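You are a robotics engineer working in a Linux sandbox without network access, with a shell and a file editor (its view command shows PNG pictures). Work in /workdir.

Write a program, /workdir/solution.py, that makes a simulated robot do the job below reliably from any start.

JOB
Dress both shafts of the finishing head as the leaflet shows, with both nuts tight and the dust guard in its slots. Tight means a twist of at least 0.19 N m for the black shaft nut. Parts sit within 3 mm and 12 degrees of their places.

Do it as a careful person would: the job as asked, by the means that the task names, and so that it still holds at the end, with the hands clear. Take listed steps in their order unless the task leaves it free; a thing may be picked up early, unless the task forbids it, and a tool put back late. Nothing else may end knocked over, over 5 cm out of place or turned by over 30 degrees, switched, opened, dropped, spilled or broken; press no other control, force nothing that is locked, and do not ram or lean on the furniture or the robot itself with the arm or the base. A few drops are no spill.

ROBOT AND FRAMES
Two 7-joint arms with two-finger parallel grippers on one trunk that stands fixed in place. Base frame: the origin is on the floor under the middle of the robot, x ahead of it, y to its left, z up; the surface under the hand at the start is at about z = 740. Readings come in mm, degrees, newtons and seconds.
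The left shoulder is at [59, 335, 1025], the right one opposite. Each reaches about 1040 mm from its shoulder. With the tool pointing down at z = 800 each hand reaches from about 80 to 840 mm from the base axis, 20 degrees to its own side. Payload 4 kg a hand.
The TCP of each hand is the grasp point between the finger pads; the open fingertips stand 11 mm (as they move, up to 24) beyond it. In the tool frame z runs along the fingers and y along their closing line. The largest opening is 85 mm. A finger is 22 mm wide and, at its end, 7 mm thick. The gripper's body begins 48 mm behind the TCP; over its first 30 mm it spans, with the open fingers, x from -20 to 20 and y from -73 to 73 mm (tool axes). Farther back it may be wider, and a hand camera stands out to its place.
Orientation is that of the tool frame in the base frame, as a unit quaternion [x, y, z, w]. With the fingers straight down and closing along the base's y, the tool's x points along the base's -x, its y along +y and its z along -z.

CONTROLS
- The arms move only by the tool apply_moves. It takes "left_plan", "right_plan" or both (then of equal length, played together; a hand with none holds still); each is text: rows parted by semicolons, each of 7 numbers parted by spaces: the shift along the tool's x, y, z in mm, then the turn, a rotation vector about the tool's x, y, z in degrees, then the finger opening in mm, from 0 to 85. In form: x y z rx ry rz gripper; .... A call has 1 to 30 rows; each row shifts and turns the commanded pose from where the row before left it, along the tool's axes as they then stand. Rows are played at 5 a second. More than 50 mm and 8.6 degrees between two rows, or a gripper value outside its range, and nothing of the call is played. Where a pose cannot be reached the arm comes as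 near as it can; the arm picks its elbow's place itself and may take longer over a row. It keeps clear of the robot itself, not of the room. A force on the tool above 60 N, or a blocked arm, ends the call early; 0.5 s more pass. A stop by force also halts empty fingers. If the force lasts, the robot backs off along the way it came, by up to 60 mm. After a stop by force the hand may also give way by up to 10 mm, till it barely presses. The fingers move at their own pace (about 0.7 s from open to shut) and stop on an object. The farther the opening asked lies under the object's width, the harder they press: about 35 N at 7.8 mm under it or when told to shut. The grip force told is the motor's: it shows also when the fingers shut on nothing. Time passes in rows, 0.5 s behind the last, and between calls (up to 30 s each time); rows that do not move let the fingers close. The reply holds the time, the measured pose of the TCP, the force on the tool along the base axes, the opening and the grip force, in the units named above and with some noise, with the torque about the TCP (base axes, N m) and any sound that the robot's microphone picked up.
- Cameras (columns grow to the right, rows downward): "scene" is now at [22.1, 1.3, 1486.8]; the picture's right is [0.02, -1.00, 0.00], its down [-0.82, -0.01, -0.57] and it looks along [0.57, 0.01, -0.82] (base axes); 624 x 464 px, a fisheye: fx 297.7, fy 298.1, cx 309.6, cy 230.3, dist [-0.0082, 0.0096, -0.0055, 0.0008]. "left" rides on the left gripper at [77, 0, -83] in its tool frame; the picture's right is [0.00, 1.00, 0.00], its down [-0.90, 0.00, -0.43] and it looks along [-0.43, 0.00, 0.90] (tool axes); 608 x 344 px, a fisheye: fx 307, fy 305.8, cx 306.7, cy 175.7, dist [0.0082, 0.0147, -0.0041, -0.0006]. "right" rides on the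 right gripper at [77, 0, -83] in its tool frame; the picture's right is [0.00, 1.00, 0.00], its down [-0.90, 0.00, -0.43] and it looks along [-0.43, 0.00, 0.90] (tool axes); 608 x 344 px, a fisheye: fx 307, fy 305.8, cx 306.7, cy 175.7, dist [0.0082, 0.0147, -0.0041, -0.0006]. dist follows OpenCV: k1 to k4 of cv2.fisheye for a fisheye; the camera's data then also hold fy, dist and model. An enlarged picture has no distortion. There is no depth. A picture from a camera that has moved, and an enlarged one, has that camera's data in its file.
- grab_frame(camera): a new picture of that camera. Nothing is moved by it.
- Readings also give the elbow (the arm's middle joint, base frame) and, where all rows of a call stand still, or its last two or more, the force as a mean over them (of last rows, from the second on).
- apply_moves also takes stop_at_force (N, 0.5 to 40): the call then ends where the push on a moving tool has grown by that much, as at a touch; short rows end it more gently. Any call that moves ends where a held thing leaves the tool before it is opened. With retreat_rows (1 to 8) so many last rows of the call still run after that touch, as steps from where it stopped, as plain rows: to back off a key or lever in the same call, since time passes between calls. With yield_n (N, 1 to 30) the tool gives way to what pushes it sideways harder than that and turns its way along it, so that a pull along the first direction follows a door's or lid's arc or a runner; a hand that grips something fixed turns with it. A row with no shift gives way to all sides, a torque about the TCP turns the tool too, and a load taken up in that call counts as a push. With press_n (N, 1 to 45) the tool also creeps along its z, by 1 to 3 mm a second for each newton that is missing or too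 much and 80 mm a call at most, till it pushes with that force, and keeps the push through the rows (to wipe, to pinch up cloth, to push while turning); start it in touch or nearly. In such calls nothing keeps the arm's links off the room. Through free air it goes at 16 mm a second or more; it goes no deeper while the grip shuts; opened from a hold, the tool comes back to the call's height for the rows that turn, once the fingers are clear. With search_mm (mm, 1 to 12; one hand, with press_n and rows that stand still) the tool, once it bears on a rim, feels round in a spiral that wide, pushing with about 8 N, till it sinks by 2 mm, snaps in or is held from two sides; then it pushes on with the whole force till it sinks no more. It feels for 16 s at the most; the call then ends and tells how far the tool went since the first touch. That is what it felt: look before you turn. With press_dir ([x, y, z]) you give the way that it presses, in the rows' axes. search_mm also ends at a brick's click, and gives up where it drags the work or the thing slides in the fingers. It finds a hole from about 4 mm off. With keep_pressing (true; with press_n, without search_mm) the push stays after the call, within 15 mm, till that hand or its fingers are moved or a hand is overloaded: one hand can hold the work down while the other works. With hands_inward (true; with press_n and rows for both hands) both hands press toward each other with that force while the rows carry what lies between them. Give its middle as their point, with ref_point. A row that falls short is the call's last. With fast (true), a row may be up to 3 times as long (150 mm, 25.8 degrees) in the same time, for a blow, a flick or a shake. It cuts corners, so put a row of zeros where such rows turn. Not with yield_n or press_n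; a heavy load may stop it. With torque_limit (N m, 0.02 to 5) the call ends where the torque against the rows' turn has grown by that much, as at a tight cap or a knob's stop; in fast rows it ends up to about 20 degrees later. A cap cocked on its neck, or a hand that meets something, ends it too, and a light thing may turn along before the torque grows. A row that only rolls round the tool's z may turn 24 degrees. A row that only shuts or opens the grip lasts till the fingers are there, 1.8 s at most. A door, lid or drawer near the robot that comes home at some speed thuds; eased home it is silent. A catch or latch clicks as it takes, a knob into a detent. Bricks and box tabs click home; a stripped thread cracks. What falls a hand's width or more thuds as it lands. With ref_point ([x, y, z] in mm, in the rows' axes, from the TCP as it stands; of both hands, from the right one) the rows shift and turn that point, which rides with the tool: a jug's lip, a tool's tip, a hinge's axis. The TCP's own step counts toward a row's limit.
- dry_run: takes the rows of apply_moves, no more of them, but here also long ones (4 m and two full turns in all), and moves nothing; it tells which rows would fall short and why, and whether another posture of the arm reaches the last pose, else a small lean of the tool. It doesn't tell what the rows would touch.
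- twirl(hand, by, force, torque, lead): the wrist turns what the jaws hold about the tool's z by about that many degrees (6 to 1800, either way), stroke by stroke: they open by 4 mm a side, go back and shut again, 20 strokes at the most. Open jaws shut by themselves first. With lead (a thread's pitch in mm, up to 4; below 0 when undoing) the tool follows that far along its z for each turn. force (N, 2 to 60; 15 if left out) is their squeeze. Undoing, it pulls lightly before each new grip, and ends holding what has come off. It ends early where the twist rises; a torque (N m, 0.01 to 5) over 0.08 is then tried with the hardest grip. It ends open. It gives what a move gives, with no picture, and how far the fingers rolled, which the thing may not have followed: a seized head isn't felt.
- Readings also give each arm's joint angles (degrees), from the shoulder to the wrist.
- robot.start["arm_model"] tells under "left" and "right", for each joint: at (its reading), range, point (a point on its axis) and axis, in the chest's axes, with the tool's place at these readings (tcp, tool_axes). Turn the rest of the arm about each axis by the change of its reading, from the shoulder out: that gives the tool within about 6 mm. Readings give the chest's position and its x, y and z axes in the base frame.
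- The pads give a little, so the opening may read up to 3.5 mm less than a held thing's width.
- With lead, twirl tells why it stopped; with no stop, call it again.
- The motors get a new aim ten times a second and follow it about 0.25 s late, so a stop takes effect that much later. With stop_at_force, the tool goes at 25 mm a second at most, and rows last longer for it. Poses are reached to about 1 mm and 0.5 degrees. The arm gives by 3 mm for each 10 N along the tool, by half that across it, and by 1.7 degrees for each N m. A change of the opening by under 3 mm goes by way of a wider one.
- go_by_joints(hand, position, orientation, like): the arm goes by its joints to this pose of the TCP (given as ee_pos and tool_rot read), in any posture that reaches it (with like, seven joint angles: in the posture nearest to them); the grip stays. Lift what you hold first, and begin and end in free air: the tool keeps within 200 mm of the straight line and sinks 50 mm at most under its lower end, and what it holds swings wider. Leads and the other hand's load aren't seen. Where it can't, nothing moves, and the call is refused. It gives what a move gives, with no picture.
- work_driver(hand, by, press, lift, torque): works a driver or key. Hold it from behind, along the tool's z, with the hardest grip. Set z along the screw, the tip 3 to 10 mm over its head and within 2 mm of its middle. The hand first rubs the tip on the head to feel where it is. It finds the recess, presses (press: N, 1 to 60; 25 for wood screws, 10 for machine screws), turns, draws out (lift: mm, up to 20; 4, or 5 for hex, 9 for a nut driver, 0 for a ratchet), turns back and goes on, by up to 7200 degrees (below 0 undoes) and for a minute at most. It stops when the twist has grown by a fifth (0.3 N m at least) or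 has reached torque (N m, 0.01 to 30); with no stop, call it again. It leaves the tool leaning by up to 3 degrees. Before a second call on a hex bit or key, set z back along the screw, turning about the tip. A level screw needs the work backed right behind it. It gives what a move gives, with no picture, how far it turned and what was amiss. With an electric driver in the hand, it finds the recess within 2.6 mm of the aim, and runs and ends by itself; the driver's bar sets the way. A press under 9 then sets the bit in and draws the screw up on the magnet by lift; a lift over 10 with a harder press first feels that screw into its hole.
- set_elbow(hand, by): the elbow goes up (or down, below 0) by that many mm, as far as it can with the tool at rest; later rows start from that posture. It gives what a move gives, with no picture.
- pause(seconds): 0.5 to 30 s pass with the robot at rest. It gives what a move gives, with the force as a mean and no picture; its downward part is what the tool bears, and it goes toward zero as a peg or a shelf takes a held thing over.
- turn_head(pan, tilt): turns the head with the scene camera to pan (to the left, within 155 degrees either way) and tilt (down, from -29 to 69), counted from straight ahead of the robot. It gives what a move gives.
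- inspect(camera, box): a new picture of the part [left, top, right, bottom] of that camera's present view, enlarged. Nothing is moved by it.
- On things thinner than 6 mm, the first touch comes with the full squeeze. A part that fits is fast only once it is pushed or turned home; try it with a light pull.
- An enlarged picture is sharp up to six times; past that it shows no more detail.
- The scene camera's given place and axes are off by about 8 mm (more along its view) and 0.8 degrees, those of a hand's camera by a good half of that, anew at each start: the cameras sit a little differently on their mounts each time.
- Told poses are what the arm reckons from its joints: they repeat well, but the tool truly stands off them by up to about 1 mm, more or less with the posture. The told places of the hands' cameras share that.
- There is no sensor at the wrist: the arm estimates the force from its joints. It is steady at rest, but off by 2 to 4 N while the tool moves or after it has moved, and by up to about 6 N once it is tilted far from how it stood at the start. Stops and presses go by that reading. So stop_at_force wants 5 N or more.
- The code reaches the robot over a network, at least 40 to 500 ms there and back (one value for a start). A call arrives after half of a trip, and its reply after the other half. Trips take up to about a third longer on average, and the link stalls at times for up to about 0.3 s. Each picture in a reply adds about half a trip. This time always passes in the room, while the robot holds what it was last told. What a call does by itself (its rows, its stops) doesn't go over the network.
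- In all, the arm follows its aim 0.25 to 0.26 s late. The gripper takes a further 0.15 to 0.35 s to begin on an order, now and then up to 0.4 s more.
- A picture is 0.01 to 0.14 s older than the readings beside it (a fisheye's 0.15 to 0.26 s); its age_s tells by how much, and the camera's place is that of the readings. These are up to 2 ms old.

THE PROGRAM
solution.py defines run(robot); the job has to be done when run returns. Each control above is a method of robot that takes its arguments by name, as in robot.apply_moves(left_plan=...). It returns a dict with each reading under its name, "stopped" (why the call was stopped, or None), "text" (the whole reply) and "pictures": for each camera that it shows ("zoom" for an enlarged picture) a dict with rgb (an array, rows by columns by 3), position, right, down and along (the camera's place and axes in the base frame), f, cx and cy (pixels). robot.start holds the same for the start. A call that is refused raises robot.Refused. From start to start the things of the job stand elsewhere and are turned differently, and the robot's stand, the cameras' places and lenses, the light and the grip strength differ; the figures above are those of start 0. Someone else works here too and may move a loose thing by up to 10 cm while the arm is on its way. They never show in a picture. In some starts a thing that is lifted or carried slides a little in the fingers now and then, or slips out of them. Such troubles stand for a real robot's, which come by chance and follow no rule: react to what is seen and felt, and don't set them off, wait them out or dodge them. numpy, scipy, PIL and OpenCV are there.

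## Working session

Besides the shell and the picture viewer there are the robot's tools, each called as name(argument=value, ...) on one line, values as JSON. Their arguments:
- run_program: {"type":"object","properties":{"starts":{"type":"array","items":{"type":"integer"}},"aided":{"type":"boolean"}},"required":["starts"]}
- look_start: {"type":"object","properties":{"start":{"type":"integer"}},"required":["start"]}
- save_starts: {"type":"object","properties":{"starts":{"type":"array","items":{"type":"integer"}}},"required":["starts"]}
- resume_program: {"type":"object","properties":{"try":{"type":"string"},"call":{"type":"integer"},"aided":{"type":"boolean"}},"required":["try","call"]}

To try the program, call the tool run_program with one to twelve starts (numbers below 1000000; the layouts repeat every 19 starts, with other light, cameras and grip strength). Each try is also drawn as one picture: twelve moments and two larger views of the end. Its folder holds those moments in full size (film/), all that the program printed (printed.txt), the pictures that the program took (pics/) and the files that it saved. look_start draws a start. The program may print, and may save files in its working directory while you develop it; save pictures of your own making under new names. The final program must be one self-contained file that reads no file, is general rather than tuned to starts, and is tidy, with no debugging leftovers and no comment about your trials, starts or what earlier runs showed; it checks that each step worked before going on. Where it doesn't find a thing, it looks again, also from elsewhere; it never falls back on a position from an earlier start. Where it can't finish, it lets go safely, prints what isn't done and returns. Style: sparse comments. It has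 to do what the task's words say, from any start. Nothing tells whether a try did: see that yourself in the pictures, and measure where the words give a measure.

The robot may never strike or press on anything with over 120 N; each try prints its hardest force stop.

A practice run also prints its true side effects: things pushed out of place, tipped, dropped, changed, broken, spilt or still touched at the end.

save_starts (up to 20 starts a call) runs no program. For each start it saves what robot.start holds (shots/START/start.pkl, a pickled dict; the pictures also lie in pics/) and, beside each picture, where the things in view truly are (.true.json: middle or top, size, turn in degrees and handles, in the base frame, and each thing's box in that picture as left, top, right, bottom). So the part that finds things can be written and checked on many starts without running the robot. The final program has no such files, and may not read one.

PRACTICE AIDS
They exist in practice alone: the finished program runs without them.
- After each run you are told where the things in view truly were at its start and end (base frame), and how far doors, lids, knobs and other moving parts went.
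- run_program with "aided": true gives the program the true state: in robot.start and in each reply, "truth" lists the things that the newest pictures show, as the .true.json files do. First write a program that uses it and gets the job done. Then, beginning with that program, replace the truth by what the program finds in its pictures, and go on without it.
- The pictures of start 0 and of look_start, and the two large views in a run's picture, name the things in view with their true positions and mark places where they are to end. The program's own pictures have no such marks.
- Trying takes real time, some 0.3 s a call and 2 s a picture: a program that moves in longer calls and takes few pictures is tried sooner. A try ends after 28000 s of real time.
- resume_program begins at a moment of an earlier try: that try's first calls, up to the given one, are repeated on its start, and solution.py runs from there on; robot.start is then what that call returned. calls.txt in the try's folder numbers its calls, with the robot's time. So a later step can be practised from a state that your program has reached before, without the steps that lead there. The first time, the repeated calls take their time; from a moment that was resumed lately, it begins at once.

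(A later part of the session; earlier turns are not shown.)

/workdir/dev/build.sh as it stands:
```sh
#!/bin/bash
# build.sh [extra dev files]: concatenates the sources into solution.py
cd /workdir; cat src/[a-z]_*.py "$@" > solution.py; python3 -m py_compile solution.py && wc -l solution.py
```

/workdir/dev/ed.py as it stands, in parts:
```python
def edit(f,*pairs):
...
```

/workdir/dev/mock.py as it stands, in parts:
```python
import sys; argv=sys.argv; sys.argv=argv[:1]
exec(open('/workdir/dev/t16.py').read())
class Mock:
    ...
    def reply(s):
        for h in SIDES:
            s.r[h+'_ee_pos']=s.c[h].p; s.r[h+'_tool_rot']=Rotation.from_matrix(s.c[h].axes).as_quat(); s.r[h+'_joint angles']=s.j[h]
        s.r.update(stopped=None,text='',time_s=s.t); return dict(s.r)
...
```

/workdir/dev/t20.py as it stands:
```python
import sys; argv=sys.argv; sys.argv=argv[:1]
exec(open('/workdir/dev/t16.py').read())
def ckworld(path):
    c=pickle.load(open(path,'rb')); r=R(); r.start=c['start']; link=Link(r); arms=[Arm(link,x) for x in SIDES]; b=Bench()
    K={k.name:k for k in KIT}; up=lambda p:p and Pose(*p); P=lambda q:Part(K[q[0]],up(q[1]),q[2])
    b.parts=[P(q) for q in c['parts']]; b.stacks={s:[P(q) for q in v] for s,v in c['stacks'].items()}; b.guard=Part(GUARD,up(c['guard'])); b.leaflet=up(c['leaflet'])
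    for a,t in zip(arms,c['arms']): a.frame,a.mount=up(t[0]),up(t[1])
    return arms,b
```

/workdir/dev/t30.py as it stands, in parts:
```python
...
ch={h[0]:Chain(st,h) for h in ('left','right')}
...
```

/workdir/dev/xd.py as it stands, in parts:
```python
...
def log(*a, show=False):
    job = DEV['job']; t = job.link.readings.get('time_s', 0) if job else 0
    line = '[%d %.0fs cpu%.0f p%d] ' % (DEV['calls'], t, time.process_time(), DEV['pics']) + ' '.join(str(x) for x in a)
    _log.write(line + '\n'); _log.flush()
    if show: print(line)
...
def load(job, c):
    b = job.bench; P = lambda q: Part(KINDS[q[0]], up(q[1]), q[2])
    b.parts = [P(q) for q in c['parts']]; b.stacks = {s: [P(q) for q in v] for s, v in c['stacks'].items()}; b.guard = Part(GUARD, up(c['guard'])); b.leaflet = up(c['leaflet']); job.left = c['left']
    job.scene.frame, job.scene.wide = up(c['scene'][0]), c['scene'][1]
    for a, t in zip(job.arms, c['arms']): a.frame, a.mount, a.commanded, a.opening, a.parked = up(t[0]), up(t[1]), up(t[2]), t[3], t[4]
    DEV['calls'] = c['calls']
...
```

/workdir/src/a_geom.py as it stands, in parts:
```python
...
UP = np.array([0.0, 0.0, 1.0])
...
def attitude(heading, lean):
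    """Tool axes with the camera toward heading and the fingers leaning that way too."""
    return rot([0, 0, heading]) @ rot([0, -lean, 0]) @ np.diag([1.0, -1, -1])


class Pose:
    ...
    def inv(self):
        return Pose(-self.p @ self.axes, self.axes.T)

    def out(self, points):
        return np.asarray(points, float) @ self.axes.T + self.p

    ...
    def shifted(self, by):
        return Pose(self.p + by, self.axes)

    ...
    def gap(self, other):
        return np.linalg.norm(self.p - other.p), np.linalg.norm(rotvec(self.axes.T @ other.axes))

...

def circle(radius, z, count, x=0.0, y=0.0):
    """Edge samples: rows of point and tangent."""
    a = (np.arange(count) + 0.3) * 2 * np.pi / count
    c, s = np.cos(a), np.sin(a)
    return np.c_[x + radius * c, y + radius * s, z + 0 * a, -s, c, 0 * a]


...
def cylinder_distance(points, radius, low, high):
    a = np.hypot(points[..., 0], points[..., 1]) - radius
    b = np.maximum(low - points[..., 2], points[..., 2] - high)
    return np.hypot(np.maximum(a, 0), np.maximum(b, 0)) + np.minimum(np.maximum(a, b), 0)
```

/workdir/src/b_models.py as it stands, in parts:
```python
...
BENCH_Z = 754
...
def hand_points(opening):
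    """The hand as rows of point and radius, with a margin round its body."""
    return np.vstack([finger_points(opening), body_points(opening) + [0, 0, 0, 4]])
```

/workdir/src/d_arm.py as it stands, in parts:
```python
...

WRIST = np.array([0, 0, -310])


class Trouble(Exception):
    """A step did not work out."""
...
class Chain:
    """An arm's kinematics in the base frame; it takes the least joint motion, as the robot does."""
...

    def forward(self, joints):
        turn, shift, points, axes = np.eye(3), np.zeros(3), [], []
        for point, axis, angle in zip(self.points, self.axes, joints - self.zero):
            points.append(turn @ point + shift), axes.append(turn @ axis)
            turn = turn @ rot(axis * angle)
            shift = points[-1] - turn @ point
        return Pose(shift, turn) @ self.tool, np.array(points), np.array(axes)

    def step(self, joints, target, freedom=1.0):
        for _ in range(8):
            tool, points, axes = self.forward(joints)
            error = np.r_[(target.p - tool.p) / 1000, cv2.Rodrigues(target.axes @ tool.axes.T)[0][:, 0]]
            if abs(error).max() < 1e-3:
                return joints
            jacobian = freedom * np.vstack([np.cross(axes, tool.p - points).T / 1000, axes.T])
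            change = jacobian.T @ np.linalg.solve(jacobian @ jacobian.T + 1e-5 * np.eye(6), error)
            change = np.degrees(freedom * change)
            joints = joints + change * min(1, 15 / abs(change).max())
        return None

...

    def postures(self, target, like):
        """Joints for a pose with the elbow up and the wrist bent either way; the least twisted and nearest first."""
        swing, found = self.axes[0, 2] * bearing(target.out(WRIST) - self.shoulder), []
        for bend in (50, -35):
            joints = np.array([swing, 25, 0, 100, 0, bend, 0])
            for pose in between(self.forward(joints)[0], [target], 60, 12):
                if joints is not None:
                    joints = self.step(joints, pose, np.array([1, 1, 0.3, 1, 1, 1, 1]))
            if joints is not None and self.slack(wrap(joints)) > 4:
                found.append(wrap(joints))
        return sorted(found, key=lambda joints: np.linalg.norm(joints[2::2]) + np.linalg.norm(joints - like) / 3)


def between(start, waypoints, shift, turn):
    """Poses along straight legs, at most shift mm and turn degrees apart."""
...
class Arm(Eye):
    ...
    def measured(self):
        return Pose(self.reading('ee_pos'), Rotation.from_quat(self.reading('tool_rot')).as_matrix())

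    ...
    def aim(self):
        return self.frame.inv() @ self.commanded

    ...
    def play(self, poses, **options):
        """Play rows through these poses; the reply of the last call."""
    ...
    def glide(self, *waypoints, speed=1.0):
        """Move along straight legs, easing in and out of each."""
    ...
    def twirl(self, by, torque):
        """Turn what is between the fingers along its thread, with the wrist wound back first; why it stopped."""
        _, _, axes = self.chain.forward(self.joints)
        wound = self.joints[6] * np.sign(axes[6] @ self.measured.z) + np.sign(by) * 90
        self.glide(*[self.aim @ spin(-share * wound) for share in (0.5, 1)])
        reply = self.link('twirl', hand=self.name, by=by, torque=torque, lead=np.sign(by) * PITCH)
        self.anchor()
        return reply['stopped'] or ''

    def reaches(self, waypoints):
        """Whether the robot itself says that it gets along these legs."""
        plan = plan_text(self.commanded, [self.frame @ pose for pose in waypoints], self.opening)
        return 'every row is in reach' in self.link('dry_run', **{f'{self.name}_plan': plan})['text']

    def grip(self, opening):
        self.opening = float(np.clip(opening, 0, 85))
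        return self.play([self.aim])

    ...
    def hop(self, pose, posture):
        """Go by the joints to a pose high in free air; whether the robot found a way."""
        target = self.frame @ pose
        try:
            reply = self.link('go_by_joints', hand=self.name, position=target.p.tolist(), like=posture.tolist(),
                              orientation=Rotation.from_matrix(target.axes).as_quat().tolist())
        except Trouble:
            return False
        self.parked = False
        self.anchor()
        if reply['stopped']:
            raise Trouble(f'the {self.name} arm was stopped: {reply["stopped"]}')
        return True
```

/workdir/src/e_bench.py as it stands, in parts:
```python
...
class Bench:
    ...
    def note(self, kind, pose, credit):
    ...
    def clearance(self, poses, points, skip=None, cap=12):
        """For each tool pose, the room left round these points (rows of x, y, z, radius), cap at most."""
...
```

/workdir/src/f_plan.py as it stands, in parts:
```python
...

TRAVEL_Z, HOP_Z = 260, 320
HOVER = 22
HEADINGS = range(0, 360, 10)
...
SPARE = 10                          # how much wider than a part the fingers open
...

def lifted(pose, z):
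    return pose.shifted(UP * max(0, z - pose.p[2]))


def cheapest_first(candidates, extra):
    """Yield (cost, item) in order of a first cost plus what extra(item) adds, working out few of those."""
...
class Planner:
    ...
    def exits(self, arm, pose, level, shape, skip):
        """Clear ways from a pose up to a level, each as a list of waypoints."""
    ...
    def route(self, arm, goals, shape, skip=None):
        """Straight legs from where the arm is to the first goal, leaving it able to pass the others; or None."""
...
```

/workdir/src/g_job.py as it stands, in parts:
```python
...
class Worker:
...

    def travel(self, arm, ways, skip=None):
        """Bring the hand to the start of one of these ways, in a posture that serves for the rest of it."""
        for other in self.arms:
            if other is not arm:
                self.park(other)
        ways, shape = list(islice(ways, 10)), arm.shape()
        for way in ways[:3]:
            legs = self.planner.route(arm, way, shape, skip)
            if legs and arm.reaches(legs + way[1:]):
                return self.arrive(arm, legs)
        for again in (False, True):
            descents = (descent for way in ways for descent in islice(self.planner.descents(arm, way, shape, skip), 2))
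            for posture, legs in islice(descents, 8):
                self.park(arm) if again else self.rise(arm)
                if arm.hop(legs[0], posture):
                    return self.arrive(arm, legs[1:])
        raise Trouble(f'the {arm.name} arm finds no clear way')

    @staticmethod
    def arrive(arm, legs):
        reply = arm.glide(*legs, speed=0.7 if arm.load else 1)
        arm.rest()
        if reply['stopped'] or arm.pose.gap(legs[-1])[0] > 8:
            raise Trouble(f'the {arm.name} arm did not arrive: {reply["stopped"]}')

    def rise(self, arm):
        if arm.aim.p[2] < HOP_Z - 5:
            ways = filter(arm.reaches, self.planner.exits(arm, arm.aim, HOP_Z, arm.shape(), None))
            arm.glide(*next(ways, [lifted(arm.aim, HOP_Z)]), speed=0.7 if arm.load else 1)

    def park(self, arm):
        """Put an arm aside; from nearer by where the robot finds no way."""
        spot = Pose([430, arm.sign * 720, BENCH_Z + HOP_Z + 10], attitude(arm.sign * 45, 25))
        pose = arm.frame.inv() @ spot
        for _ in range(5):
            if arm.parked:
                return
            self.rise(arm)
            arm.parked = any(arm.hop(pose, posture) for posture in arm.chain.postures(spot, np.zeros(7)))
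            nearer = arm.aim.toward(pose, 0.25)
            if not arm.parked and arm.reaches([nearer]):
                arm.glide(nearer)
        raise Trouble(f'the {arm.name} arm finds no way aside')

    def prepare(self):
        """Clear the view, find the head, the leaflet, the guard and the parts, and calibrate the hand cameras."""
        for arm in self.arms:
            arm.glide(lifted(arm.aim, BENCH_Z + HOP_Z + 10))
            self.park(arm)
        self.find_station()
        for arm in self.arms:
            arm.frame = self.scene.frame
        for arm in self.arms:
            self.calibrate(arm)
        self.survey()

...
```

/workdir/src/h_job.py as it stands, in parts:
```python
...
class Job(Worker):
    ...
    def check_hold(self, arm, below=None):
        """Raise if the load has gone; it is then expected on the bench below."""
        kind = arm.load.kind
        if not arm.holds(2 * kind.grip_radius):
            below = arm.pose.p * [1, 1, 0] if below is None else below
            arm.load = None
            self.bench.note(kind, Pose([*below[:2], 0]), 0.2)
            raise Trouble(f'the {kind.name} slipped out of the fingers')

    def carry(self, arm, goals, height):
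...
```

```bash
cd /workdir; python3 - <<'E'
import json,glob,collections
c=collections.Counter()
for f in glob.glob('shots/*/pics/*.true.json')+glob.glob('start0/pics/*.true.json'):
    d=json.load(open(f))
    d=d if isinstance(d,list) else d.get('things',d)
    for t in d: c[t['name']]+=1
print(c); print(d[0])
E
for r in runs/02[0-5]_start*; do echo == $r; grep -h "not where\|slipped\|askew\|missed" $r/log.txt | cut -c1-120; done; cat src/e_bench.py
```

```text
Counter({'steel flange': 228, 'orange spacer': 219, 'black shaft nut': 66, 'red scouring drum': 57, 'blue scouring drum': 57, 'brass edge burnisher': 57, 'black bristle wheel': 57, 'white cloth mop': 57, 'green felt wheel': 57, 'yellow dust guard': 57})
{'name': 'steel flange', 'centre': [485.0, 118.0, 758.0], 'size': [48.0, 48.0, 9.0], 'yaw': 169.0, 'tilt': 0, 'foot_top_z': [754.0, 763.0], 'box': [164, 109, 196, 140]}
== runs/020_start17
== runs/020_start7
[108 190s cpu24 p27] TROUBLE the steel flange is not where it was
== runs/021_start0
== runs/021_start11
== runs/021_start14
== runs/021_start17
== runs/021_start3
== runs/021_start4
== runs/022_start3
== runs/023_start3
== runs/024_start0
[470 849s cpu55 p75] TROUBLE the steel flange slipped out of the fingers
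== runs/024_start3
== runs/024_start30
[199 352s cpu26 p39] TROUBLE the orange spacer is not where it was
[353 640s cpu67 p59] TROUBLE the orange spacer slipped out of the fingers
[369 664s cpu68 p61] TROUBLE the orange spacer slipped out of the fingers
[405 723s cpu74 p67] TROUBLE the orange spacer is not where it was
== runs/024_start36
== runs/025_start12
== runs/025_start15
[149 279s cpu33 p32] TROUBLE the red scouring drum is not where it was
== runs/025_start4
[466 779s cpu80 p73] TROUBLE the steel flange slipped out of the fingers
[527 881s cpu88 p81] TROUBLE the steel flange slipped out of the fingers
== runs/025_start5
[92 162s cpu20 p24] TROUBLE the steel flange slipped out of the fingers
[112 189s cpu28 p29] TROUBLE the steel flange is not where it was


# ---------------------------------------------------------------- what is on the bench

# Colours beside the board's wood: log red/green, log blue/green, their tolerance, range of log brightness.
PALETTE = {
    'wood': (0, 0, 0.06, -0.7, 0.25), 'table': (-0.26, 0.22, 0.035, -0.4, 0.2), 'teal': (-0.62, 0.32, 0.1, -0.8, 0),
    'steel': (-0.16, 0.26, 0.035, -0.1, 0.7), 'dark': (-0.14, 0.27, 0.05, -1.3, -0.5),
    'cream': (-0.11, 0.14, 0.035, 0, 0.5), 'orange': (0.36, -0.38, 0.1, -0.5, 0.15),
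    'red': (0.7, 0.1, 0.12, -1.2, -0.5), 'blue': (-0.62, 0.7, 0.11, -0.8, -0.2),
    'brass': (0.06, -0.56, 0.08, -0.6, 0.35), 'green': (-0.68, -0.18, 0.11, -0.6, 0.05),
}
# How a part may lie (flat, leaning, on edge, upside down), with its handicap on a ledge and on the level.
ATTITUDES = [([UP], 0.03, 0), (cone([14, 28, 42, 56]), 0, 0.2), (cone([75, 90]), 0.05, 0.1),
             (cone([180, 165, 150]), 0.2, 0.2)]


def shades(view):
    """Log red/green, log blue/green and log brightness of each pixel."""
    level = np.log(cv2.GaussianBlur(view.rgb.astype(np.float32), (0, 0), 1) + 12)
    return np.dstack([level[..., 0] - level[..., 1], level[..., 2] - level[..., 1], level[..., 1]])


def wood_shade(view, shade):
    pixels = view.project(grid(np.arange(-150, 135, 5), np.arange(-350, 350, 5), [0]))
    seen = view.sample(shade, pixels[None])[0][view.shows(pixels)]
    wood = seen[(abs(seen[:, 0] - 0.15) < 0.13) & (abs(seen[:, 1] + 0.25) < 0.14)]
    return np.median(wood, 0) if len(wood) > 60 else np.array([0.15, -0.25, 4.95])


def colour_misfits(view):
    """For each colour of the palette, how far off it each pixel is; strong colours may be stronger still."""
    shade = shades(view)
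    red, blue, light = np.moveaxis(shade - wood_shade(view, shade), -1, 0)
    misfits = {}
    for name, (r, b, width, low, high) in PALETTE.items():
        strength = np.hypot(r, b)
        gain = np.clip((red * r + blue * b) / strength ** 2, 1, 1.7) if strength > 0.5 else 1
        misfits[name] = (np.hypot(red - gain * r, blue - gain * b) / (gain * width)) ** 2
        misfits[name] += ((light - np.clip(light, low, high)) / 0.12) ** 2
    return misfits


def colour_mask(view, kind):
    """Where a picture could be showing this kind of part."""
    return colour_misfits(view)[kind.colour] < 25


def colour_share(view, mask, kind, pose):
    """How much of a part's outer face shows its colour."""
    top = pose.into(view.camera.p)[2] > kind.height / 2
    radius = (kind.radius + kind.bore) / 2 if kind.bore else kind.radius - 6
    pixels = view.project(pose.out(circle(radius, top * (kind.grip_floor or kind.height), 30)[:, :3]))
    return view.sample(mask.astype(np.float32), pixels[None])[0].mean()


def on_ledge(kind, pose):
    return np.ptp(floor_height(pose.out(kind.middle) + circle(kind.radius + 6, 0, 24)[:, :3])) > 0


def grounded(kind, pose):
    """A part's pose, raised if the fit has it sunk into the bench."""
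    points = pose.out(kind.hull)
    gap = (points[:, 2] - floor_height(points)).min()
    return pose.shifted(-gap * UP) if -3 < gap < 1.5 else pose


def identify(views, mask, kind, middle, radius, enough):
    """The best (credit, pose) for a part near middle; mask holds its colour in the last view."""
    best = 0.0, None
    for axes, *handicaps in ATTITUDES[:3 if kind.reversible else 4]:
        fit, pose = locate(views, kind, middle, radius, axes)
        if pose is None or colour_share(views[-1], mask, kind, pose) < 0.4:
            continue
        credit = fit - handicaps[not on_ledge(kind, pose)]
        best = max(best, (credit, pose), key=lambda item: item[0])
        if best[0] > enough and (len(axes) > 1 or not on_ledge(kind, best[1])):
            break
    return best


@dataclass(eq=False)
class Part:
    kind: Kind
    pose: Pose
    credit: float = 0.0             # how well it was last seen
    failed: list = field(default_factory=list)      # grips that came to nothing

    @property
    def middle(self):
        return self.pose.out(self.kind.middle)

    @property
    def on_edge(self):
        return abs(self.pose.z[2]) < 0.35


class Bench:
    """Where things are, in the finishing head's frame."""

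    def __init__(self):
        self.parts = []
        self.stacks = {side: [] for side in SIDES}
        self.guard = None
        self.leaflet = None

    def seat(self, side):
        return COLLAR_Z + sum(part.kind.height for part in self.stacks[side])

    def fitted(self):
        return [part for stack in self.stacks.values() for part in stack]

    def loose(self, kind):
        return [part for part in self.parts if part.kind is kind]

    def wanted(self, kind):
        return KIT.count(kind) - sum(part.kind is kind for part in self.fitted())

    def shaft_hulls(self):
        """Hulls of the shafts and of what is on them."""
        hulls = []
        for side, sign in SIDES.items():
            hulls.append(circle(21, COLLAR_Z, 12, y=sign * SHAFT_Y)[:, :3])
            hulls.append(grid([-7, 7], sign * SHAFT_Y + np.array([-7, 7]), [COLLAR_Z, SQUARE_TOP[side] + STUD]))
        return hulls + [part.pose.out(1.04 * part.kind.hull) for part in self.fitted()]

    def survey(self, view):
        """Note the loose parts that a picture shows, and return them."""
        misfits, free, seen = colour_misfits(view), view.open.copy(), []
        least = np.minimum(np.min(list(misfits.values()), axis=0), 9)
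        beyond = np.ones_like(free)
        view.paint(beyond, corners(((TABLE[0][0], -700, TABLE_Z), (400, TABLE[1][1], 20))))
        free[beyond > 0] = 0
        for hull in [corners(TRAY), self.leaflet.out(corners(LEAFLET_STAND)), self.guard.pose.out(GUARD.hull),
                     *self.shaft_hulls()]:
            view.paint(free, hull)
        for part in self.parts:
            pixels = view.project(part.pose.out(part.kind.hull))
            if view.shows(pixels).all() and view.sample(free, pixels[None]).all():
                part.credit *= 0.3
        xs, ys = np.arange(-230, 340, 2.0), np.arange(-600, 420, 2.0)
        plane = grid(xs, ys, [5])
        pixels = view.project(plane).reshape(len(ys), len(xs), 2)
        inside = view.shows(pixels)
        for kind in sorted(set(KIT), key=lambda kind: (-kind.radius, kind.name)):
            mask = misfits[kind.colour] <= least
            size = int(kind.radius) // 2 * 2 + 1
            disc = cv2.getStructuringElement(cv2.MORPH_ELLIPSE, (size, size)).astype(np.float32)
            flat = view.sample((mask & (free > 0)).astype(np.float32), pixels) * inside
            fill = cv2.filter2D(flat, -1, disc / disc.sum(), borderType=cv2.BORDER_CONSTANT)
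            for _ in range(self.wanted(kind) and self.wanted(kind) + 5):
                if fill.max() < 0.3:
                    break
                middle = plane[fill.argmax()]
                fill[np.linalg.norm(plane - middle, axis=1).reshape(fill.shape) < 1.6 * kind.radius] = 0
                if view.shows(view.project(middle + circle(0.8 * kind.radius, 0, 12)[:, :3])).mean() < 0.8:
                    continue
                credit, pose = identify([view], misfits[kind.colour] < least + 4, kind, middle,
                                        0.4 * kind.radius + 4, 0.58)
                if credit > 0.4:
                    view.paint(free, pose.out(1.06 * kind.hull))
                    seen.append(self.note(kind, pose, credit))
        for kind in set(KIT):
            for surplus in sorted(self.loose(kind), key=lambda part: -part.credit)[self.wanted(kind):]:
                self.parts.remove(surplus)
        return [part for part in seen if part in self.parts]

    def note(self, kind, pose, credit):
        near = [part for part in self.loose(kind) if np.linalg.norm(part.middle - pose.out(kind.middle)) < 28]
        part = near[0] if near else Part(kind, pose)
        if credit >= part.credit:
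            part.pose, part.credit = pose, credit
        if not near:
            self.parts.append(part)
        return part

    def obstacles(self, skip):
        """Each obstacle's bounding corners and distance function, with a margin for what is unsure."""
        boxes = [(Pose(), TABLE, 0), (Pose(), (np.add(BOARD[0], -1.5), np.add(BOARD[1], (1.5, 1.5, 0))), 0),
                 (Pose(), PLATE, 2), (Pose(), HOUSING, 2), (Pose(), TRAY, 3),
                 (Pose(), ((-60, -1200, -14), (600, TRAY[0][1], 160)), 0),
                 (Pose(), ((SLOT_X - 7, -SLOT_Y - 12, 0), (SLOT_X + 7, SLOT_Y + 12, SLOT_Z)), 1),
                 (self.leaflet, LEAFLET_STAND, 8)]
        boxes += [(Pose([0, sign * SHAFT_Y, 0]), ((-6, -6, 0), (6, 6, SQUARE_TOP[side] + STUD)), 2)
                  for side, sign in SIDES.items()]
        found = [(pose.out(corners(box)), lambda points, pose=pose, box=box, margin=margin:
                  box_distance(pose.into(points), *box) - margin) for pose, box, margin in boxes]
        found += [(part.pose.out(part.kind.hull), lambda points, part=part, margin=margin:
                   part.kind.distance(part.pose.into(points)) - margin)
                  for parts, margin in ((self.parts + [self.guard], 2), (self.fitted(), 0))
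                  for part in parts if part is not skip]
        return found

    def clearance(self, poses, points, skip=None, cap=12):
        """For each tool pose, the room left round these points (rows of x, y, z, radius), cap at most."""
        placed = np.array([pose.out(points[:, :3]) for pose in poses])
        room = np.full(placed.shape[:2], float(cap))
        radii = np.broadcast_to(points[:, 3], room.shape)
        reach = (radii + cap + 8)[..., None]
        low, high = placed - reach, placed + reach
        lowest, highest = low.min((0, 1)), high.max((0, 1))
        for hull, distance in self.obstacles(skip):
            if (highest > hull.min(0)).all() and (lowest < hull.max(0)).all():
                near = ((high > hull.min(0)) & (low < hull.max(0))).all(-1)
                room[near] = np.minimum(room[near], distance(placed[near]) - radii[near])
        return room.min(1)


def find_head(view):
    """The middle of the largest teal patch at bench height, in the base frame."""
    xs, ys = np.arange(250, 950, 4.0), np.arange(-600, 600, 4.0)
    plane = grid(xs, ys, [BENCH_Z + 20])
    red, blue, _ = np.moveaxis(view.sample(shades(view), view.project(plane).reshape(len(ys), len(xs), 2)), -1, 0)
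    teal = (red < -0.28) & (abs(blue - 0.08) < 0.17)
    fill = cv2.blur(teal.astype(np.float32), (29, 61)) - cv2.blur(teal.astype(np.float32), (59, 91))
    return plane[fill.argmax()] - [8, 0, 20] if fill.max() > 0.25 else None


def find_leaflet(view):
    lean = rot([0, LEAFLET_LEAN, 0])
    guesses = [Pose([230, 90, TABLE_Z], rot([0, 0, turn]) @ lean) for turn in range(-21, 22, 3)]
    poses = [refine([view], leaflet_outline, pose, converge(8, 1, 10), (30, 30, 1, 0.3, 0.3, 5))
             for pose in match(view, leaflet_outline, guesses, 160, 0.2)[:4]]
    best = max(poses, key=lambda pose: support(view, leaflet_outline, pose), default=None)
    return best if best and support(view, leaflet_outline, best) > 0.5 else None


def fit_head(views, seed):
    """The head's pose and the number of views that bear it out; the views get their camera's true mount."""
    for view in views:
        view.mount = Pose()
    guesses = match(seed, head_outline, [spin(turn) for turn in (-2, 0, 2)], 40, 1.0)
    if not guesses:
        return None, 0
    spreads = (6, 6, 5, 5, 4, 4, 3, 3, 2, 2, 1.5, 1, 0.7, 0.5, 0.4, 0.3)
    head = refine(views, head_outline, guesses[0], spreads, (20, 20, 10, 0.01, 0.01, 5), (8, 8, 8, 0.6, 0.6, 0.6))
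    return head, sum(support(view, head_outline, head) > 0.6 for view in views)


def find_guard(view, guess, slack):
    """The guard's pose near a guess, or None; slack is as for refine."""
    guesses = [guess.shifted([0, y, z]) @ Pose(axes=rot([turn, 0, 0])) for y, z, turn in
               grid([0, -5, 5], [0, -5, 5, 10], [0, -3, 3]) if abs(z) <= slack[2] and abs(turn) <= slack[3]]
    poses = [refine([view], GUARD.outline, pose, converge(3, 0.3, 10), slack) for pose in guesses]
    best = max(poses, key=lambda pose: support(view, GUARD.outline, pose) - pose.gap(guess)[0] / 100)
    return best if support(view, GUARD.outline, best) > 0.45 else None


def find_held(view, kind, expected):
    """(support, pose) of a part in the fingers; where it is not as expected, it may have slid or turned."""
    guesses = match(view, kind.round_outline, [expected], 8, 2.0)
    slack = (4, 4, 0.05, 0.05, 0.05, 1) if kind is NUT else (4, 4, 1.5, 2, 2, 20)
    fit, pose = settle([view], kind, guesses[0], slack) if guesses else (0, None)
    if fit > 0.6:
        return fit, pose
    middle = expected @ Pose(kind.middle)
    guesses = [middle.shifted(-sunk * UP) @ Pose(axes=tipping(axis)) @ Pose(-kind.middle)
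               for axis in cone([0, 12, 24, 36]) for sunk in (0, 6)]
    fits = [settle([view], kind, guess) for guess in match(view, kind.round_outline, guesses, 14, 1.5)[:4]]
    return max([(fit + 0.08, pose), *fits], key=lambda item: item[0])


def find_on_shaft(view, kind, seat, top):
    """(support, pose) of the part of this kind that sits on a shaft between seat and top."""
    mask = colour_mask(view, kind)
    view.paint(view.open, seat.out(grid([-6.5, 6.5], [-6.5, 6.5], [kind.height, top - seat.p[2]])))
    guesses = [seat.shifted(z * UP) for z in np.arange(0, top - seat.p[2], 1.5)]
    guesses.sort(key=lambda pose: -support(view, kind.round_outline, pose, 1.0))
    fits = [settle([view], kind, pose, (0.4, 0.4, 2, 2, 2, 1), square=False) for pose in [seat, *guesses[:3]]]
    return max((fit for fit in fits if colour_share(view, mask, kind, fit[1]) > 0.4),
               key=lambda item: item[0], default=(0.0, None))grep: runs/022_start3/log.txt: No such file or directory
grep: runs/023_start3/log.txt: No such file or directory
```

```bash
cd /workdir; cat dev/ed.py; cat dev/x5.py; cat >> dev/t30.py <<'E'

def jac(c,j):
    tool,points,axes=c.forward(j)
    return np.vstack([np.cross(axes, tool.p - points).T / 1000, axes.T])
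def swing(c,j,goal):
    js=[j]
    for _ in range(120):
        null=np.linalg.svd(jac(c,j))[2][-1]
        change=goal-j; change=change-null*(null@change)
        if abs(change).max()<2: break
        j=j+change*min(1,4/abs(change).max()); js.append(j)
    return js
print()
for t,h,a,b in cases:
    a,b=np.array(a,float),np.array(b,float); c=ch[h]
    js=swing(c,a,b); ps=[c.forward(j)[0] for j in js]
    j=a
    for p in ps[1:]:
        j=c.step(j,p)
        if j is None: break
    print(t,h,len(js),'end',js[-1].round().astype(int),'want',b.astype(int),'replay',None if j is None else j.round().astype(int),'zmin %.0f zmax %.0f'%(min(p.p[2] for p in ps)-754,max(p.p[2] for p in ps)-754),'gap %.0f %.0f'%ps[-1].gap(c.forward(b)[0]), 'smin %.3f'%min(np.linalg.svd(jac(c,j))[1][-1] for j in js))
# the low hop
c=Chain(pickle.load(open('shots/4/start.pkl','rb')),'left')
a,b=np.array([6,55,-51,99,-108,-15,154.]),np.array([-45,14,3,89,-2,52,4.])
for s in np.linspace(0,.5,11):
    p=c.forward(a+s*(b-a))[0]; H=p.out(hand_points(38)[:,:3])-[665,38,754]
    print('%.2f'%s,(p.p-[665,-30,754]).round(), cylinder_distance(H,29,40,160).min().round())
E
python3 dev/t30.py | tail -36
```

```text
def edit(f,*pairs):
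    p='/workdir/src/'+f; s=open(p).read()
    for a,b in zip(pairs[::2],pairs[1::2]):
        if isinstance(a,tuple):
            i=s.index(a[0]); j=s.index(a[1],i+1) if a[1] else len(s); s=s[:i]+b+s[j:]
        else:
            assert s.count(a)==1,(s.count(a),a); s=s.replace(a,b)
    open(p,'w').write(s)
_drag = Planner.drag
spy(Planner, 'drag', lambda r, s, a, p, side: log('dragplan', p.middle, r and (r[0].name, r[1], r[2].z, r[2].axes[:, 1], r[3]), show=True))
def work(self):
    self.prepare(); b = self.bench
    log(os.getcwd())
    head = self.scene.frame.p
    if abs(head[0] - 515) < 20:
        for side in SIDES: self.persist(self.fit, FLANGE, side)
        return
    if len(b.loose(SPACER)) < 4 and not any(p.middle[0] > 140 for p in b.loose(SPACER)): b.note(SPACER, Pose([163, -80, -14]), 0.5)
    choose = self.choose
    def worst(kind, side):
        part = max(b.loose(SPACER), key=lambda p: p.middle[0] + 1000 * (p in mine)); 
        part = self.examine(self.nearest_arm(part.middle), part); mine.append(part); return part
    mine = []; self.choose = worst
    self.persist(self.fit, SPACER, 'right')
Job.work = work
ok r dev 371 sink 2 lean 1..42 max 70  load tip end 41 max 70

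okL r 46 end [ 15  53  10  33  35  85 -21] want [ 14  53   7  33  36  87 -20] replay [ 15  53  10  33  35  85 -21] zmin 319 zmax 608 gap 12 3 smin 0.015
okL r 22 end [-71  28 -46  88  27  63 -20] want [-47  14   0  89  -2  52   3] replay [-71  28 -46  88  27  63 -20] zmin 249 zmax 345 gap 91 15 smin 0.048
okL r 43 end [-26  39 -20 124  64 -70 -11] want [-15  36  -5 124  63 -78 -16] replay [-26  39 -20 124  64 -70 -11] zmin 253 zmax 344 gap 6 0 smin 0.113
okL r 9 end [  7  14 -28 116 -77   8  93] want [ 22  11  -9 116 -89  14 102] replay [  7  14 -28 116 -78   8  93] zmin 302 zmax 323 gap 15 2 smin 0.030
okL r 28 end [ 37  13   5 100 -24  31  33] want [ 31  13  -3 100 -20  30  30] replay [ 37  13   5 100 -24  31  33] zmin 248 zmax 324 gap 4 1 smin 0.129
okL r 14 end [  6  42 -54  90  45  55 -31] want [29 19 -1 91  0 30  0] replay [  6  42 -54  90  45  55 -31] zmin 168 zmax 316 gap 187 28 smin 0.157
okL r 24 end [-61  17 -22  89  10  53  -7] want [-47  14   0  89  -2  52   3] replay [-61  17 -22  89  10  53  -7] zmin 304 zmax 322 gap 18 3 smin 0.044
okL r 25 end [-35  29 -47 110 -36  51  92] want [-10  14  -6 111 -62  66 116] replay [-35  29 -47 110 -36  51  92] zmin 245 zmax 328 gap 86 15 smin 0.177
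okL l 20 end [  5  19 -32 109 -59  23  88] want [ 22  15  -9 110 -75  31 100] replay [  5  19 -32 109 -59  23  88] zmin 292 zmax 343 gap 29 4 smin 0.080
okL r 35 end [  3  58 -72 107  26  68 -11] want [ 22   7  -4 108 -37  36  59] replay [  3  58 -72 107  26  68 -11] zmin 98 zmax 319 gap 339 65 smin 0.188
REF r 18 end [-18  21  44  90 -24  59  21] want [-47  14   0  89  -2  52   3] replay [-18  21  44  90 -24  59  21] zmin 283 zmax 318 gap 49 8 smin 0.130
REF r 20 end [-19  19  40  90 -20  57  19] want [-47  14   0  89  -2  52   3] replay [-19  19  40  90 -20  57  19] zmin 294 zmax 314 gap 35 6 smin 0.105
REF r 23 end [-21  17  34  90 -17  55  16] want [-47  14   0  89  -2  52   3] replay [-21  17  34  90 -17  55  16] zmin 297 zmax 317 gap 23 4 smin 0.138
REF r 33 end [-20  19  39  90 -19  57  17] want [-47  14   0  89  -2  52   3] replay [-18  19  41  90 -20  57  18] zmin 299 zmax 492 gap 31 5 smin 0.016
REF r 43 end [-18  20  42  90 -22  58  19] want [-47  14   0  89  -2  52   3] replay [-19  20  41  90 -21  58  19] zmin 292 zmax 540 gap 38 7 smin 0.032
REF r 38 end [-17  30  55  90 -34  69  29] want [-47  14   0  89  -2  52   3] replay [-17  31  56  90 -35  69  30] zmin 231 zmax 490 gap 107 18 smin 0.017
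REF r 45 end [-22  41  62  90 -40  80  35] want [-47  14   0  89  -2  52   3] replay [-22  40  60  90 -38  79  34] zmin 180 zmax 564 gap 179 32 smin 0.004
REF- l 26 end [-33  14  17  90  -9  53   9] want [-47  14   0  89  -2  52   3] replay [-34  14  17  90  -9  53   9] zmin 319 zmax 382 gap 5 1 smin 0.034
ok r 36 end [-18  25  48  90 -28  62  25] want [-47  14   0  89  -2  52   3] replay [-18  25  49  90 -29  62  25] zmin 259 zmax 417 gap 75 12 smin 0.031
ok r 39 end [-18  30  55  90 -33  69  28] want [-47  14   0  89  -2  52   3] replay [-18  30  55  90 -33  69  28] zmin 233 zmax 544 gap 108 19 smin 0.020
ok r 37 end [-23  16  31  90 -17  54  15] want [-47  14   0  89  -2  52   3] replay [-21  16  34  90 -18  54  16] zmin 317 zmax 535 gap 22 3 smin 0.009
ok r 41 end [ -22   12  -38  108 -128  -73   75] want [   8    6   -1  109 -135  -65   81] replay [ -22   12  -38  108 -128  -73   75] zmin 311 zmax 488 gap 10 4 smin 0.048
ok r 60 end [  79    6  -10  110 -133  -71   69] want [  86    6   -2  110 -134  -70   70] replay [  79    6  -10  110 -133  -71   69] zmin 320 zmax 484 gap 0 0 smin 0.113
0.00 [-159. -105.   93.] 137.0
0.05 [-112.  -81.  110.] 89.0
0.10 [-71. -53. 128.] 48.0
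0.15 [-35. -22. 146.] 16.0
0.20 [ -4.  12. 165.] 1.0
0.25 [ 21.  49. 182.] 9.0
0.30 [ 41.  87. 199.] 17.0
0.35 [ 56. 128. 213.] 42.0
0.40 [ 66. 171. 226.] 78.0
0.45 [ 71. 215. 237.] 119.0
0.50 [ 72. 262. 246.] 161.0
```

```bash
cd /workdir; cat > /tmp/e.py <<'E'
import sys; sys.path.insert(0,'/workdir/dev')
from ed import edit
edit('d_arm.py',
"""    def step(self, joints, target, freedom=1.0):
        for _ in range(8):
            tool, points, axes = self.forward(joints)
""","""    def step(self, joints, target, freedom=1.0):
        for _ in range(8):
            tool, jacobian = self.forward(joints)
""",
"""        return Pose(shift, turn) @ self.tool, np.array(points), np.array(axes)
""","""        tool = Pose(shift, turn) @ self.tool
        return tool, np.c_[np.cross(axes, tool.p - points) / 1000, axes].T
""",
"""    def forward(self, joints):
""","""    def forward(self, joints):
        \"\"\"The tool's pose and the Jacobian (m and radians).\"\"\"
""",
"""            jacobian = freedom * np.vstack([np.cross(axes, tool.p - points).T / 1000, axes.T])
""","""            jacobian = freedom * jacobian
""",
"""    def postures(self, target, like):""",
"""    def lead(self, joints, posture, floor):
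        \"\"\"Tool poses above floor that bring the arm near a posture.\"\"\"
        poses = []
        while joints is not None and len(poses) < 80:
            jacobian = self.forward(joints)[1]
            change = np.linalg.pinv(jacobian, 1e-3) @ jacobian @ (posture - joints)
            poses.append(lifted(self.forward(joints + change * 4 / max(4, *abs(change)))[0], floor))
            before, joints = joints, self.step(joints, poses[-1])
            if joints is not None and abs(joints - before).max() < 1.5:
                break
        return poses

    def postures(self, target, like):""",
"""        _, _, axes = self.chain.forward(self.joints)
        wound = self.joints[6] * np.sign(axes[6] @ self.measured.z) + np.sign(by) * 90
""","""        roll = self.chain.forward(self.joints)[1][3:, 6]
        wound = self.joints[6] * np.sign(roll @ self.measured.z) + np.sign(by) * 90
""")
edit('f_plan.py', """def lifted(pose, z):
    return pose.shifted(UP * max(0, z - pose.p[2]))


""","")
edit('a_geom.py', """def circle(radius""","""def lifted(pose, z):
    return pose.shifted(UP * max(0, z - pose.p[2]))


def circle(radius""")
edit('g_job.py', ("    def travel(self","    @staticmethod"), '''    def travel(self, arm, ways, skip=None):
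        """Bring the hand to the start of one of these ways, in a posture that serves for the rest of it."""
        for other in self.arms:
            if other is not arm:
                self.park(other)
        ways, shape = list(islice(ways, 12)), arm.shape()
        for _ in range(4):
            for way in ways if arm.load else ways[:3]:
                legs = self.planner.route(arm, way, shape, skip)
                if legs and arm.reaches(legs + way[1:]):
                    return self.arrive(arm, legs)
            descents = (descent for way in ways for descent in islice(self.planner.descents(arm, way, shape, skip), 2))
            refused = []
            for posture, legs in islice(descents, 4):
                self.rise(arm)
                if arm.hop(legs[0], posture):
                    return self.arrive(arm, legs[1:])
                refused.append(posture)
            if not refused:
                break
            self.unwind(arm, refused)
        raise Trouble(f'the {arm.name} arm finds no clear way')

''',
("    def rise(self","    def prepare"), '''    def rise(self, arm):
        for _ in range(4):
            if arm.aim.p[2] > HOP_Z - 5:
                return
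            ways = filter(arm.reaches, self.planner.exits(arm, arm.aim, HOP_Z, arm.shape(), None))
            arm.glide(*next(ways, [lifted(arm.aim, HOP_Z)]), speed=0.7 if arm.load else 1)
        raise Trouble(f'the {arm.name} arm does not get up from the bench')

    def unwind(self, arm, postures):
        """Lead the arm by rows toward one of these postures, high over the bench."""
        for posture in postures:
            poses = [arm.frame.inv() @ pose for pose in arm.chain.lead(arm.joints, posture, BENCH_Z + HOP_Z)]
            if self.bench.clearance(poses, arm.shape(), cap=20).min() > 15:
                return arm.play(between(arm.aim, poses, 40, 8))

    def park(self, arm):
        spot = Pose([430, arm.sign * 720, BENCH_Z + HOP_Z + 10], attitude(arm.sign * 45, 25))
        pose, postures = arm.frame.inv() @ spot, arm.chain.postures(spot, np.zeros(7))[:1]
        for _ in range(4):
            if arm.parked:
                return
            self.rise(arm)
            if not arm.hop(pose, postures[0]):
                self.unwind(arm, postures)
            arm.parked = arm.aim.gap(pose)[0] < 150
        raise Trouble(f'the {arm.name} arm finds no way aside')

''')
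edit('h_job.py', """            arm.load = None
            self.bench.note(kind, Pose([*below[:2], 0]), 0.2)
""","""            arm.load = None
            arm.grip(2 * kind.grip_radius + SPARE)
            self.bench.note(kind, Pose([*below[:2], 0]), 0.2)
""")
E
python3 /tmp/e.py; grep -n "forward(" src/*.py dev/mock.py dev/t16.py dev/t20.py; cat dev/mock.py
```

```text
src/d_arm.py:39:    def forward(self, joints):
src/d_arm.py:51:            tool, jacobian = self.forward(joints)
src/d_arm.py:79:            jacobian = self.forward(joints)[1]
src/d_arm.py:81:            poses.append(lifted(self.forward(joints + change * 4 / max(4, *abs(change)))[0], floor))
src/d_arm.py:92:            for pose in between(self.forward(joints)[0], [target], 60, 12):
src/d_arm.py:278:        roll = self.chain.forward(self.joints)[1][3:, 6]
dev/mock.py:8:        s.c={h:s.ch[h].forward(s.j[h])[0] for h in SIDES}; s.reply()
dev/mock.py:25:        j=s.j[hand]; z0=s.ch[hand].forward(j)[1][3,2]
dev/mock.py:27:            t,p,a=s.ch[hand].forward(j); J=np.vstack([np.cross(a,t.p-p).T/1000,a.T]); n=np.linalg.svd(J)[2][-1]
dev/mock.py:29:            b=max(c,key=lambda q:s.ch[hand].forward(q)[1][3,2])
dev/mock.py:30:            if s.ch[hand].forward(b)[1][3,2]<=p[3,2] or p[3,2]>z0+by: break
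dev/mock.py:34:        T=Pose(position,Rotation.from_quat(orientation).as_matrix()); j=np.array(like,float); a=s.ch[hand].forward(j)[0]
import sys; argv=sys.argv; sys.argv=argv[:1]
exec(open('/workdir/dev/t16.py').read())
class Mock:
    class Refused(Exception): pass
    def __init__(s,n):
        s.start=pickle.load(open('/workdir/shots/%d/start.pkl'%n,'rb')); s.r=dict(s.start); s.t=0; s.short=s.hops=0
        s.ch={h:Chain(s.start,h) for h in SIDES}; s.j={h:np.array(s.start[h+'_joint angles']) for h in SIDES}
        s.c={h:s.ch[h].forward(s.j[h])[0] for h in SIDES}; s.reply()
    def reply(s):
        for h in SIDES:
            s.r[h+'_ee_pos']=s.c[h].p; s.r[h+'_tool_rot']=Rotation.from_matrix(s.c[h].axes).as_quat(); s.r[h+'_joint angles']=s.j[h]
        s.r.update(stopped=None,text='',time_s=s.t); return dict(s.r)
    def apply_moves(s,left_plan=None,right_plan=None,**k):
        h='left' if left_plan else 'right'
        for row in (left_plan or right_plan).split(';'):
            v=np.array(row.split(),float); assert np.linalg.norm(v[:3])<=50 and np.linalg.norm(v[3:6])<=8.6 or np.linalg.norm(v[:5])<3 and abs(v[5])<=24,v
            s.c[h]=s.c[h]@Pose(v[:3],rot(v[3:6])); j=s.ch[h].step(s.j[h],s.c[h]); s.t+=.2
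            if j is None or (j<s.ch[h].limits[:,0]).any() or (j>s.ch[h].limits[:,1]).any(): s.short+=1
            else: s.j[h]=j
        s.t+=1; return s.reply()
    def pause(s,seconds): s.t+=seconds; return s.reply()
    def dry_run(s,**k): return {'text':'every row is in reach'}
    def twirl(s,**k): return dict(s.reply(),stopped='torque asked for')
    def set_elbow(s,hand,by):
        j=s.j[hand]; z0=s.ch[hand].forward(j)[1][3,2]
        for _ in range(60):
            t,p,a=s.ch[hand].forward(j); J=np.vstack([np.cross(a,t.p-p).T/1000,a.T]); n=np.linalg.svd(J)[2][-1]
            c=[q for q in (s.ch[hand].step(j+2*n*g,s.c[hand]) for g in(1,-1)) if q is not None]
            b=max(c,key=lambda q:s.ch[hand].forward(q)[1][3,2])
            if s.ch[hand].forward(b)[1][3,2]<=p[3,2] or p[3,2]>z0+by: break
            j=b
        s.j[hand]=j; s.t+=2; return s.reply()
    def go_by_joints(s,hand,position,orientation,like):
        T=Pose(position,Rotation.from_quat(orientation).as_matrix()); j=np.array(like,float); a=s.ch[hand].forward(j)[0]
        for x in np.linspace(.1,1,10): j=s.ch[hand].step(j,a.toward(T,x))
        s.j[hand],s.c[hand]=j,T; s.t+=8; s.hops+=abs(position[1])<715; return s.reply()
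def sim(n):
    r=Mock(n); _,b=world(n); F,P=layout(n); out=[]
    free=lambda c:[p for p in c if all(np.linalg.norm(q.middle[:2]-p[:2])>q.kind.radius+30 for q in b.parts)][0]
    while len(b.loose(NUT))<2: b.parts.append(Part(NUT,Pose(free([[-90,-60,0],[-180,-18,-14],[-100,0,0],[20,-200,0],[20,200,0],[-90,-130,0],[-100,40,0],[-20,240,0]])) if n!=5 else Pose([165,-163,-14]),1))
    while len(b.loose(SPACER))<4: b.parts.append(Part(SPACER,Pose([163,-80,-14]),1))
    for q in b.parts: q.pose=grounded(q.kind,q.pose)
    def ti(self,*a):
        Exception.__init__(self,*a)
        if 'too many' not in a[0]: out.append('[%s: %s]'%(sys._getframe(1).f_code.co_name+'<'+sys._getframe(2).f_code.co_name+'<'+sys._getframe(3).f_code.co_name,a[0][4:]))
    Trouble.__init__=ti
    import signal
    def alarm(*a): raise TimeoutError
    signal.signal(signal.SIGALRM,alarm); signal.alarm(240)
    class V:
        def __init__(s,a): s.camera=a.camera()
    class J(Job):
        def find_station(s): s.scene.frame=Pose(F); s.bench.__dict__.update(b.__dict__)
        def survey(s): [s.park(a) for a in s.arms]
        def regard_load(s,a): pass
        def pick(s,plan):
            if plan.relay: out.append('relay-'+plan.part.kind.colour)
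            Job.pick(s,plan)
        def stand_guard(s,arm,place): out.append('guard %s lean %.0f y %.0f'%(arm.name,angle_between(arm.load.held.z,-UP),arm.load.held.inv().p[1])); Job.stand_guard(s,arm,place)
        def drag(s,*a): out.append('drag'); Job.drag(s,*a); a[0].pose=Pose([*a[0].middle[:2],floor_height(a[0].middle[None])[0]])
    r.r['left_width']=r.r['right_width']=5
    Arm.holds=lambda s,w:True; Eye.look=lambda s,p:V(s); Eye.glance=lambda s:V(s); Bench.survey=lambda s,v:[]
    G=globals(); G['colour_mask']=lambda *a:None; G['fit_head']=lambda vs,seed:(setattr(seed,'mount',Pose()),(Pose(),5))[1]
    G['identify']=lambda vs,m,k,mid,*a:(1,min(b.loose(k),key=lambda q:np.linalg.norm(q.middle-mid)).pose)
    G['settle']=lambda vs,k,p,*a,**kw:(1,p); G['find_on_shaft']=lambda v,k,seat,t:(1,seat)
    J.see_guard=lambda s,g,*a:g
    job=J(r); t=time.time()
    try: job.work(); job.finish()
    except (Trouble,TimeoutError) as e: out.append('STOP %s'%job.left[0]+str([(q.kind.colour,q.middle.round().tolist()) for q in b.parts]))
    print(n,'cpu %.0f sim %.0f short %d hops %d'%(time.time()-t,r.t,r.short,r.hops),*[o for k,o in enumerate(out) if o not in out[max(0,k-2):k]],flush=True)
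for n in map(int,argv[1:]): sim(n)
```

```bash
cd /workdir; cat > /tmp/e.py <<'E'
import sys; sys.path.insert(0,'/workdir/dev')
from ed import edit
edit('g_job.py', ("    def unwind(self","    def park"), "",
"""            self.unwind(arm, refused)
""","""            arm.unwind(refused[0])
""",
"""        pose, postures = arm.frame.inv() @ spot, arm.chain.postures(spot, np.zeros(7))[:1]
""","""        pose, posture = arm.frame.inv() @ spot, arm.chain.postures(spot, np.zeros(7))[0]
""",
"""            if not arm.hop(pose, postures[0]):
                self.unwind(arm, postures)
""","""            if not arm.hop(pose, posture):
                arm.unwind(posture)
""")
edit('f_plan.py', "TRAVEL_Z, HOP_Z = 260, 320\n", "")
edit('d_arm.py', "WRIST = np.array([0, 0, -310])\n", "WRIST = np.array([0, 0, -310])\nTRAVEL_Z, HOP_Z = 260, 320\n",
"""            raise Trouble(f'the {self.name} arm was stopped: {reply["stopped"]}')
        return True
""","""            raise Trouble(f'the {self.name} arm was stopped: {reply["stopped"]}')
        return True

    def unwind(self, posture):
        \"\"\"Lead the arm by rows toward a posture, high in free air.\"\"\"
        poses = self.chain.lead(self.joints, posture, BENCH_Z + HOP_Z + 20)
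        self.play(between(self.aim, [self.frame.inv() @ pose for pose in poses], 45, 8.3))
""")
E
python3 /tmp/e.py
cat > dev/x6.py <<'E'
def work(self):
    for arm in self.arms:
        arm.glide(lifted(arm.aim, BENCH_Z + HOP_Z + 10)); self.park(arm)
    P=[-47,14,0,89,-2,52,3]
    cases=[(1,[11,6,2,109,-136,-64,81],[40,20,0,100,0,30,0]),(1,[85,6,-2,110,-135,-70,71],[40,10,0,100,0,70,0]),(1,[85,6,-2,110,-135,-70,71],P),(1,[29,31,-20,87,-54,35,85],P),
      (1,[15,53,72,37,125,-95,-175],[14,53,7,33,36,87,-20]),(1,[-69,7,-45,98,-5,66,41],[8,6,-1,109,-135,-65,81]),(0,[7,5,-12,104,149,-68,-89],[30,20,0,90,0,40,0]),(0,[1,17,-48,114,-83,-18,85],P)]
    for h,a,b in cases:
        arm=self.arms[h]; self.park(self.arms[1-h]); a,b=np.array(a,float),np.array(b,float)
        if not arm.hop(arm.chain.forward(a)[0],a): log('no start',show=True); continue
        j0=arm.joints; poses=arm.chain.lead(j0,b,BENCH_Z+HOP_Z+20); j=j0
        for p in poses: j=arm.chain.step(j,p)
        t=self.link.readings['time_s']
        arm.unwind(b)
        log(j0.round(),'want',b,'model',j.round(),'real',arm.joints.round(),len(poses),'%.0fs'%(self.link.readings['time_s']-t),self.link.readings['text'][:120].replace('\n',' | '),show=True)
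Job.work=work
E
bash dev/build.sh dev/xd.py dev/x6.py
```

```text
2082 solution.py
```

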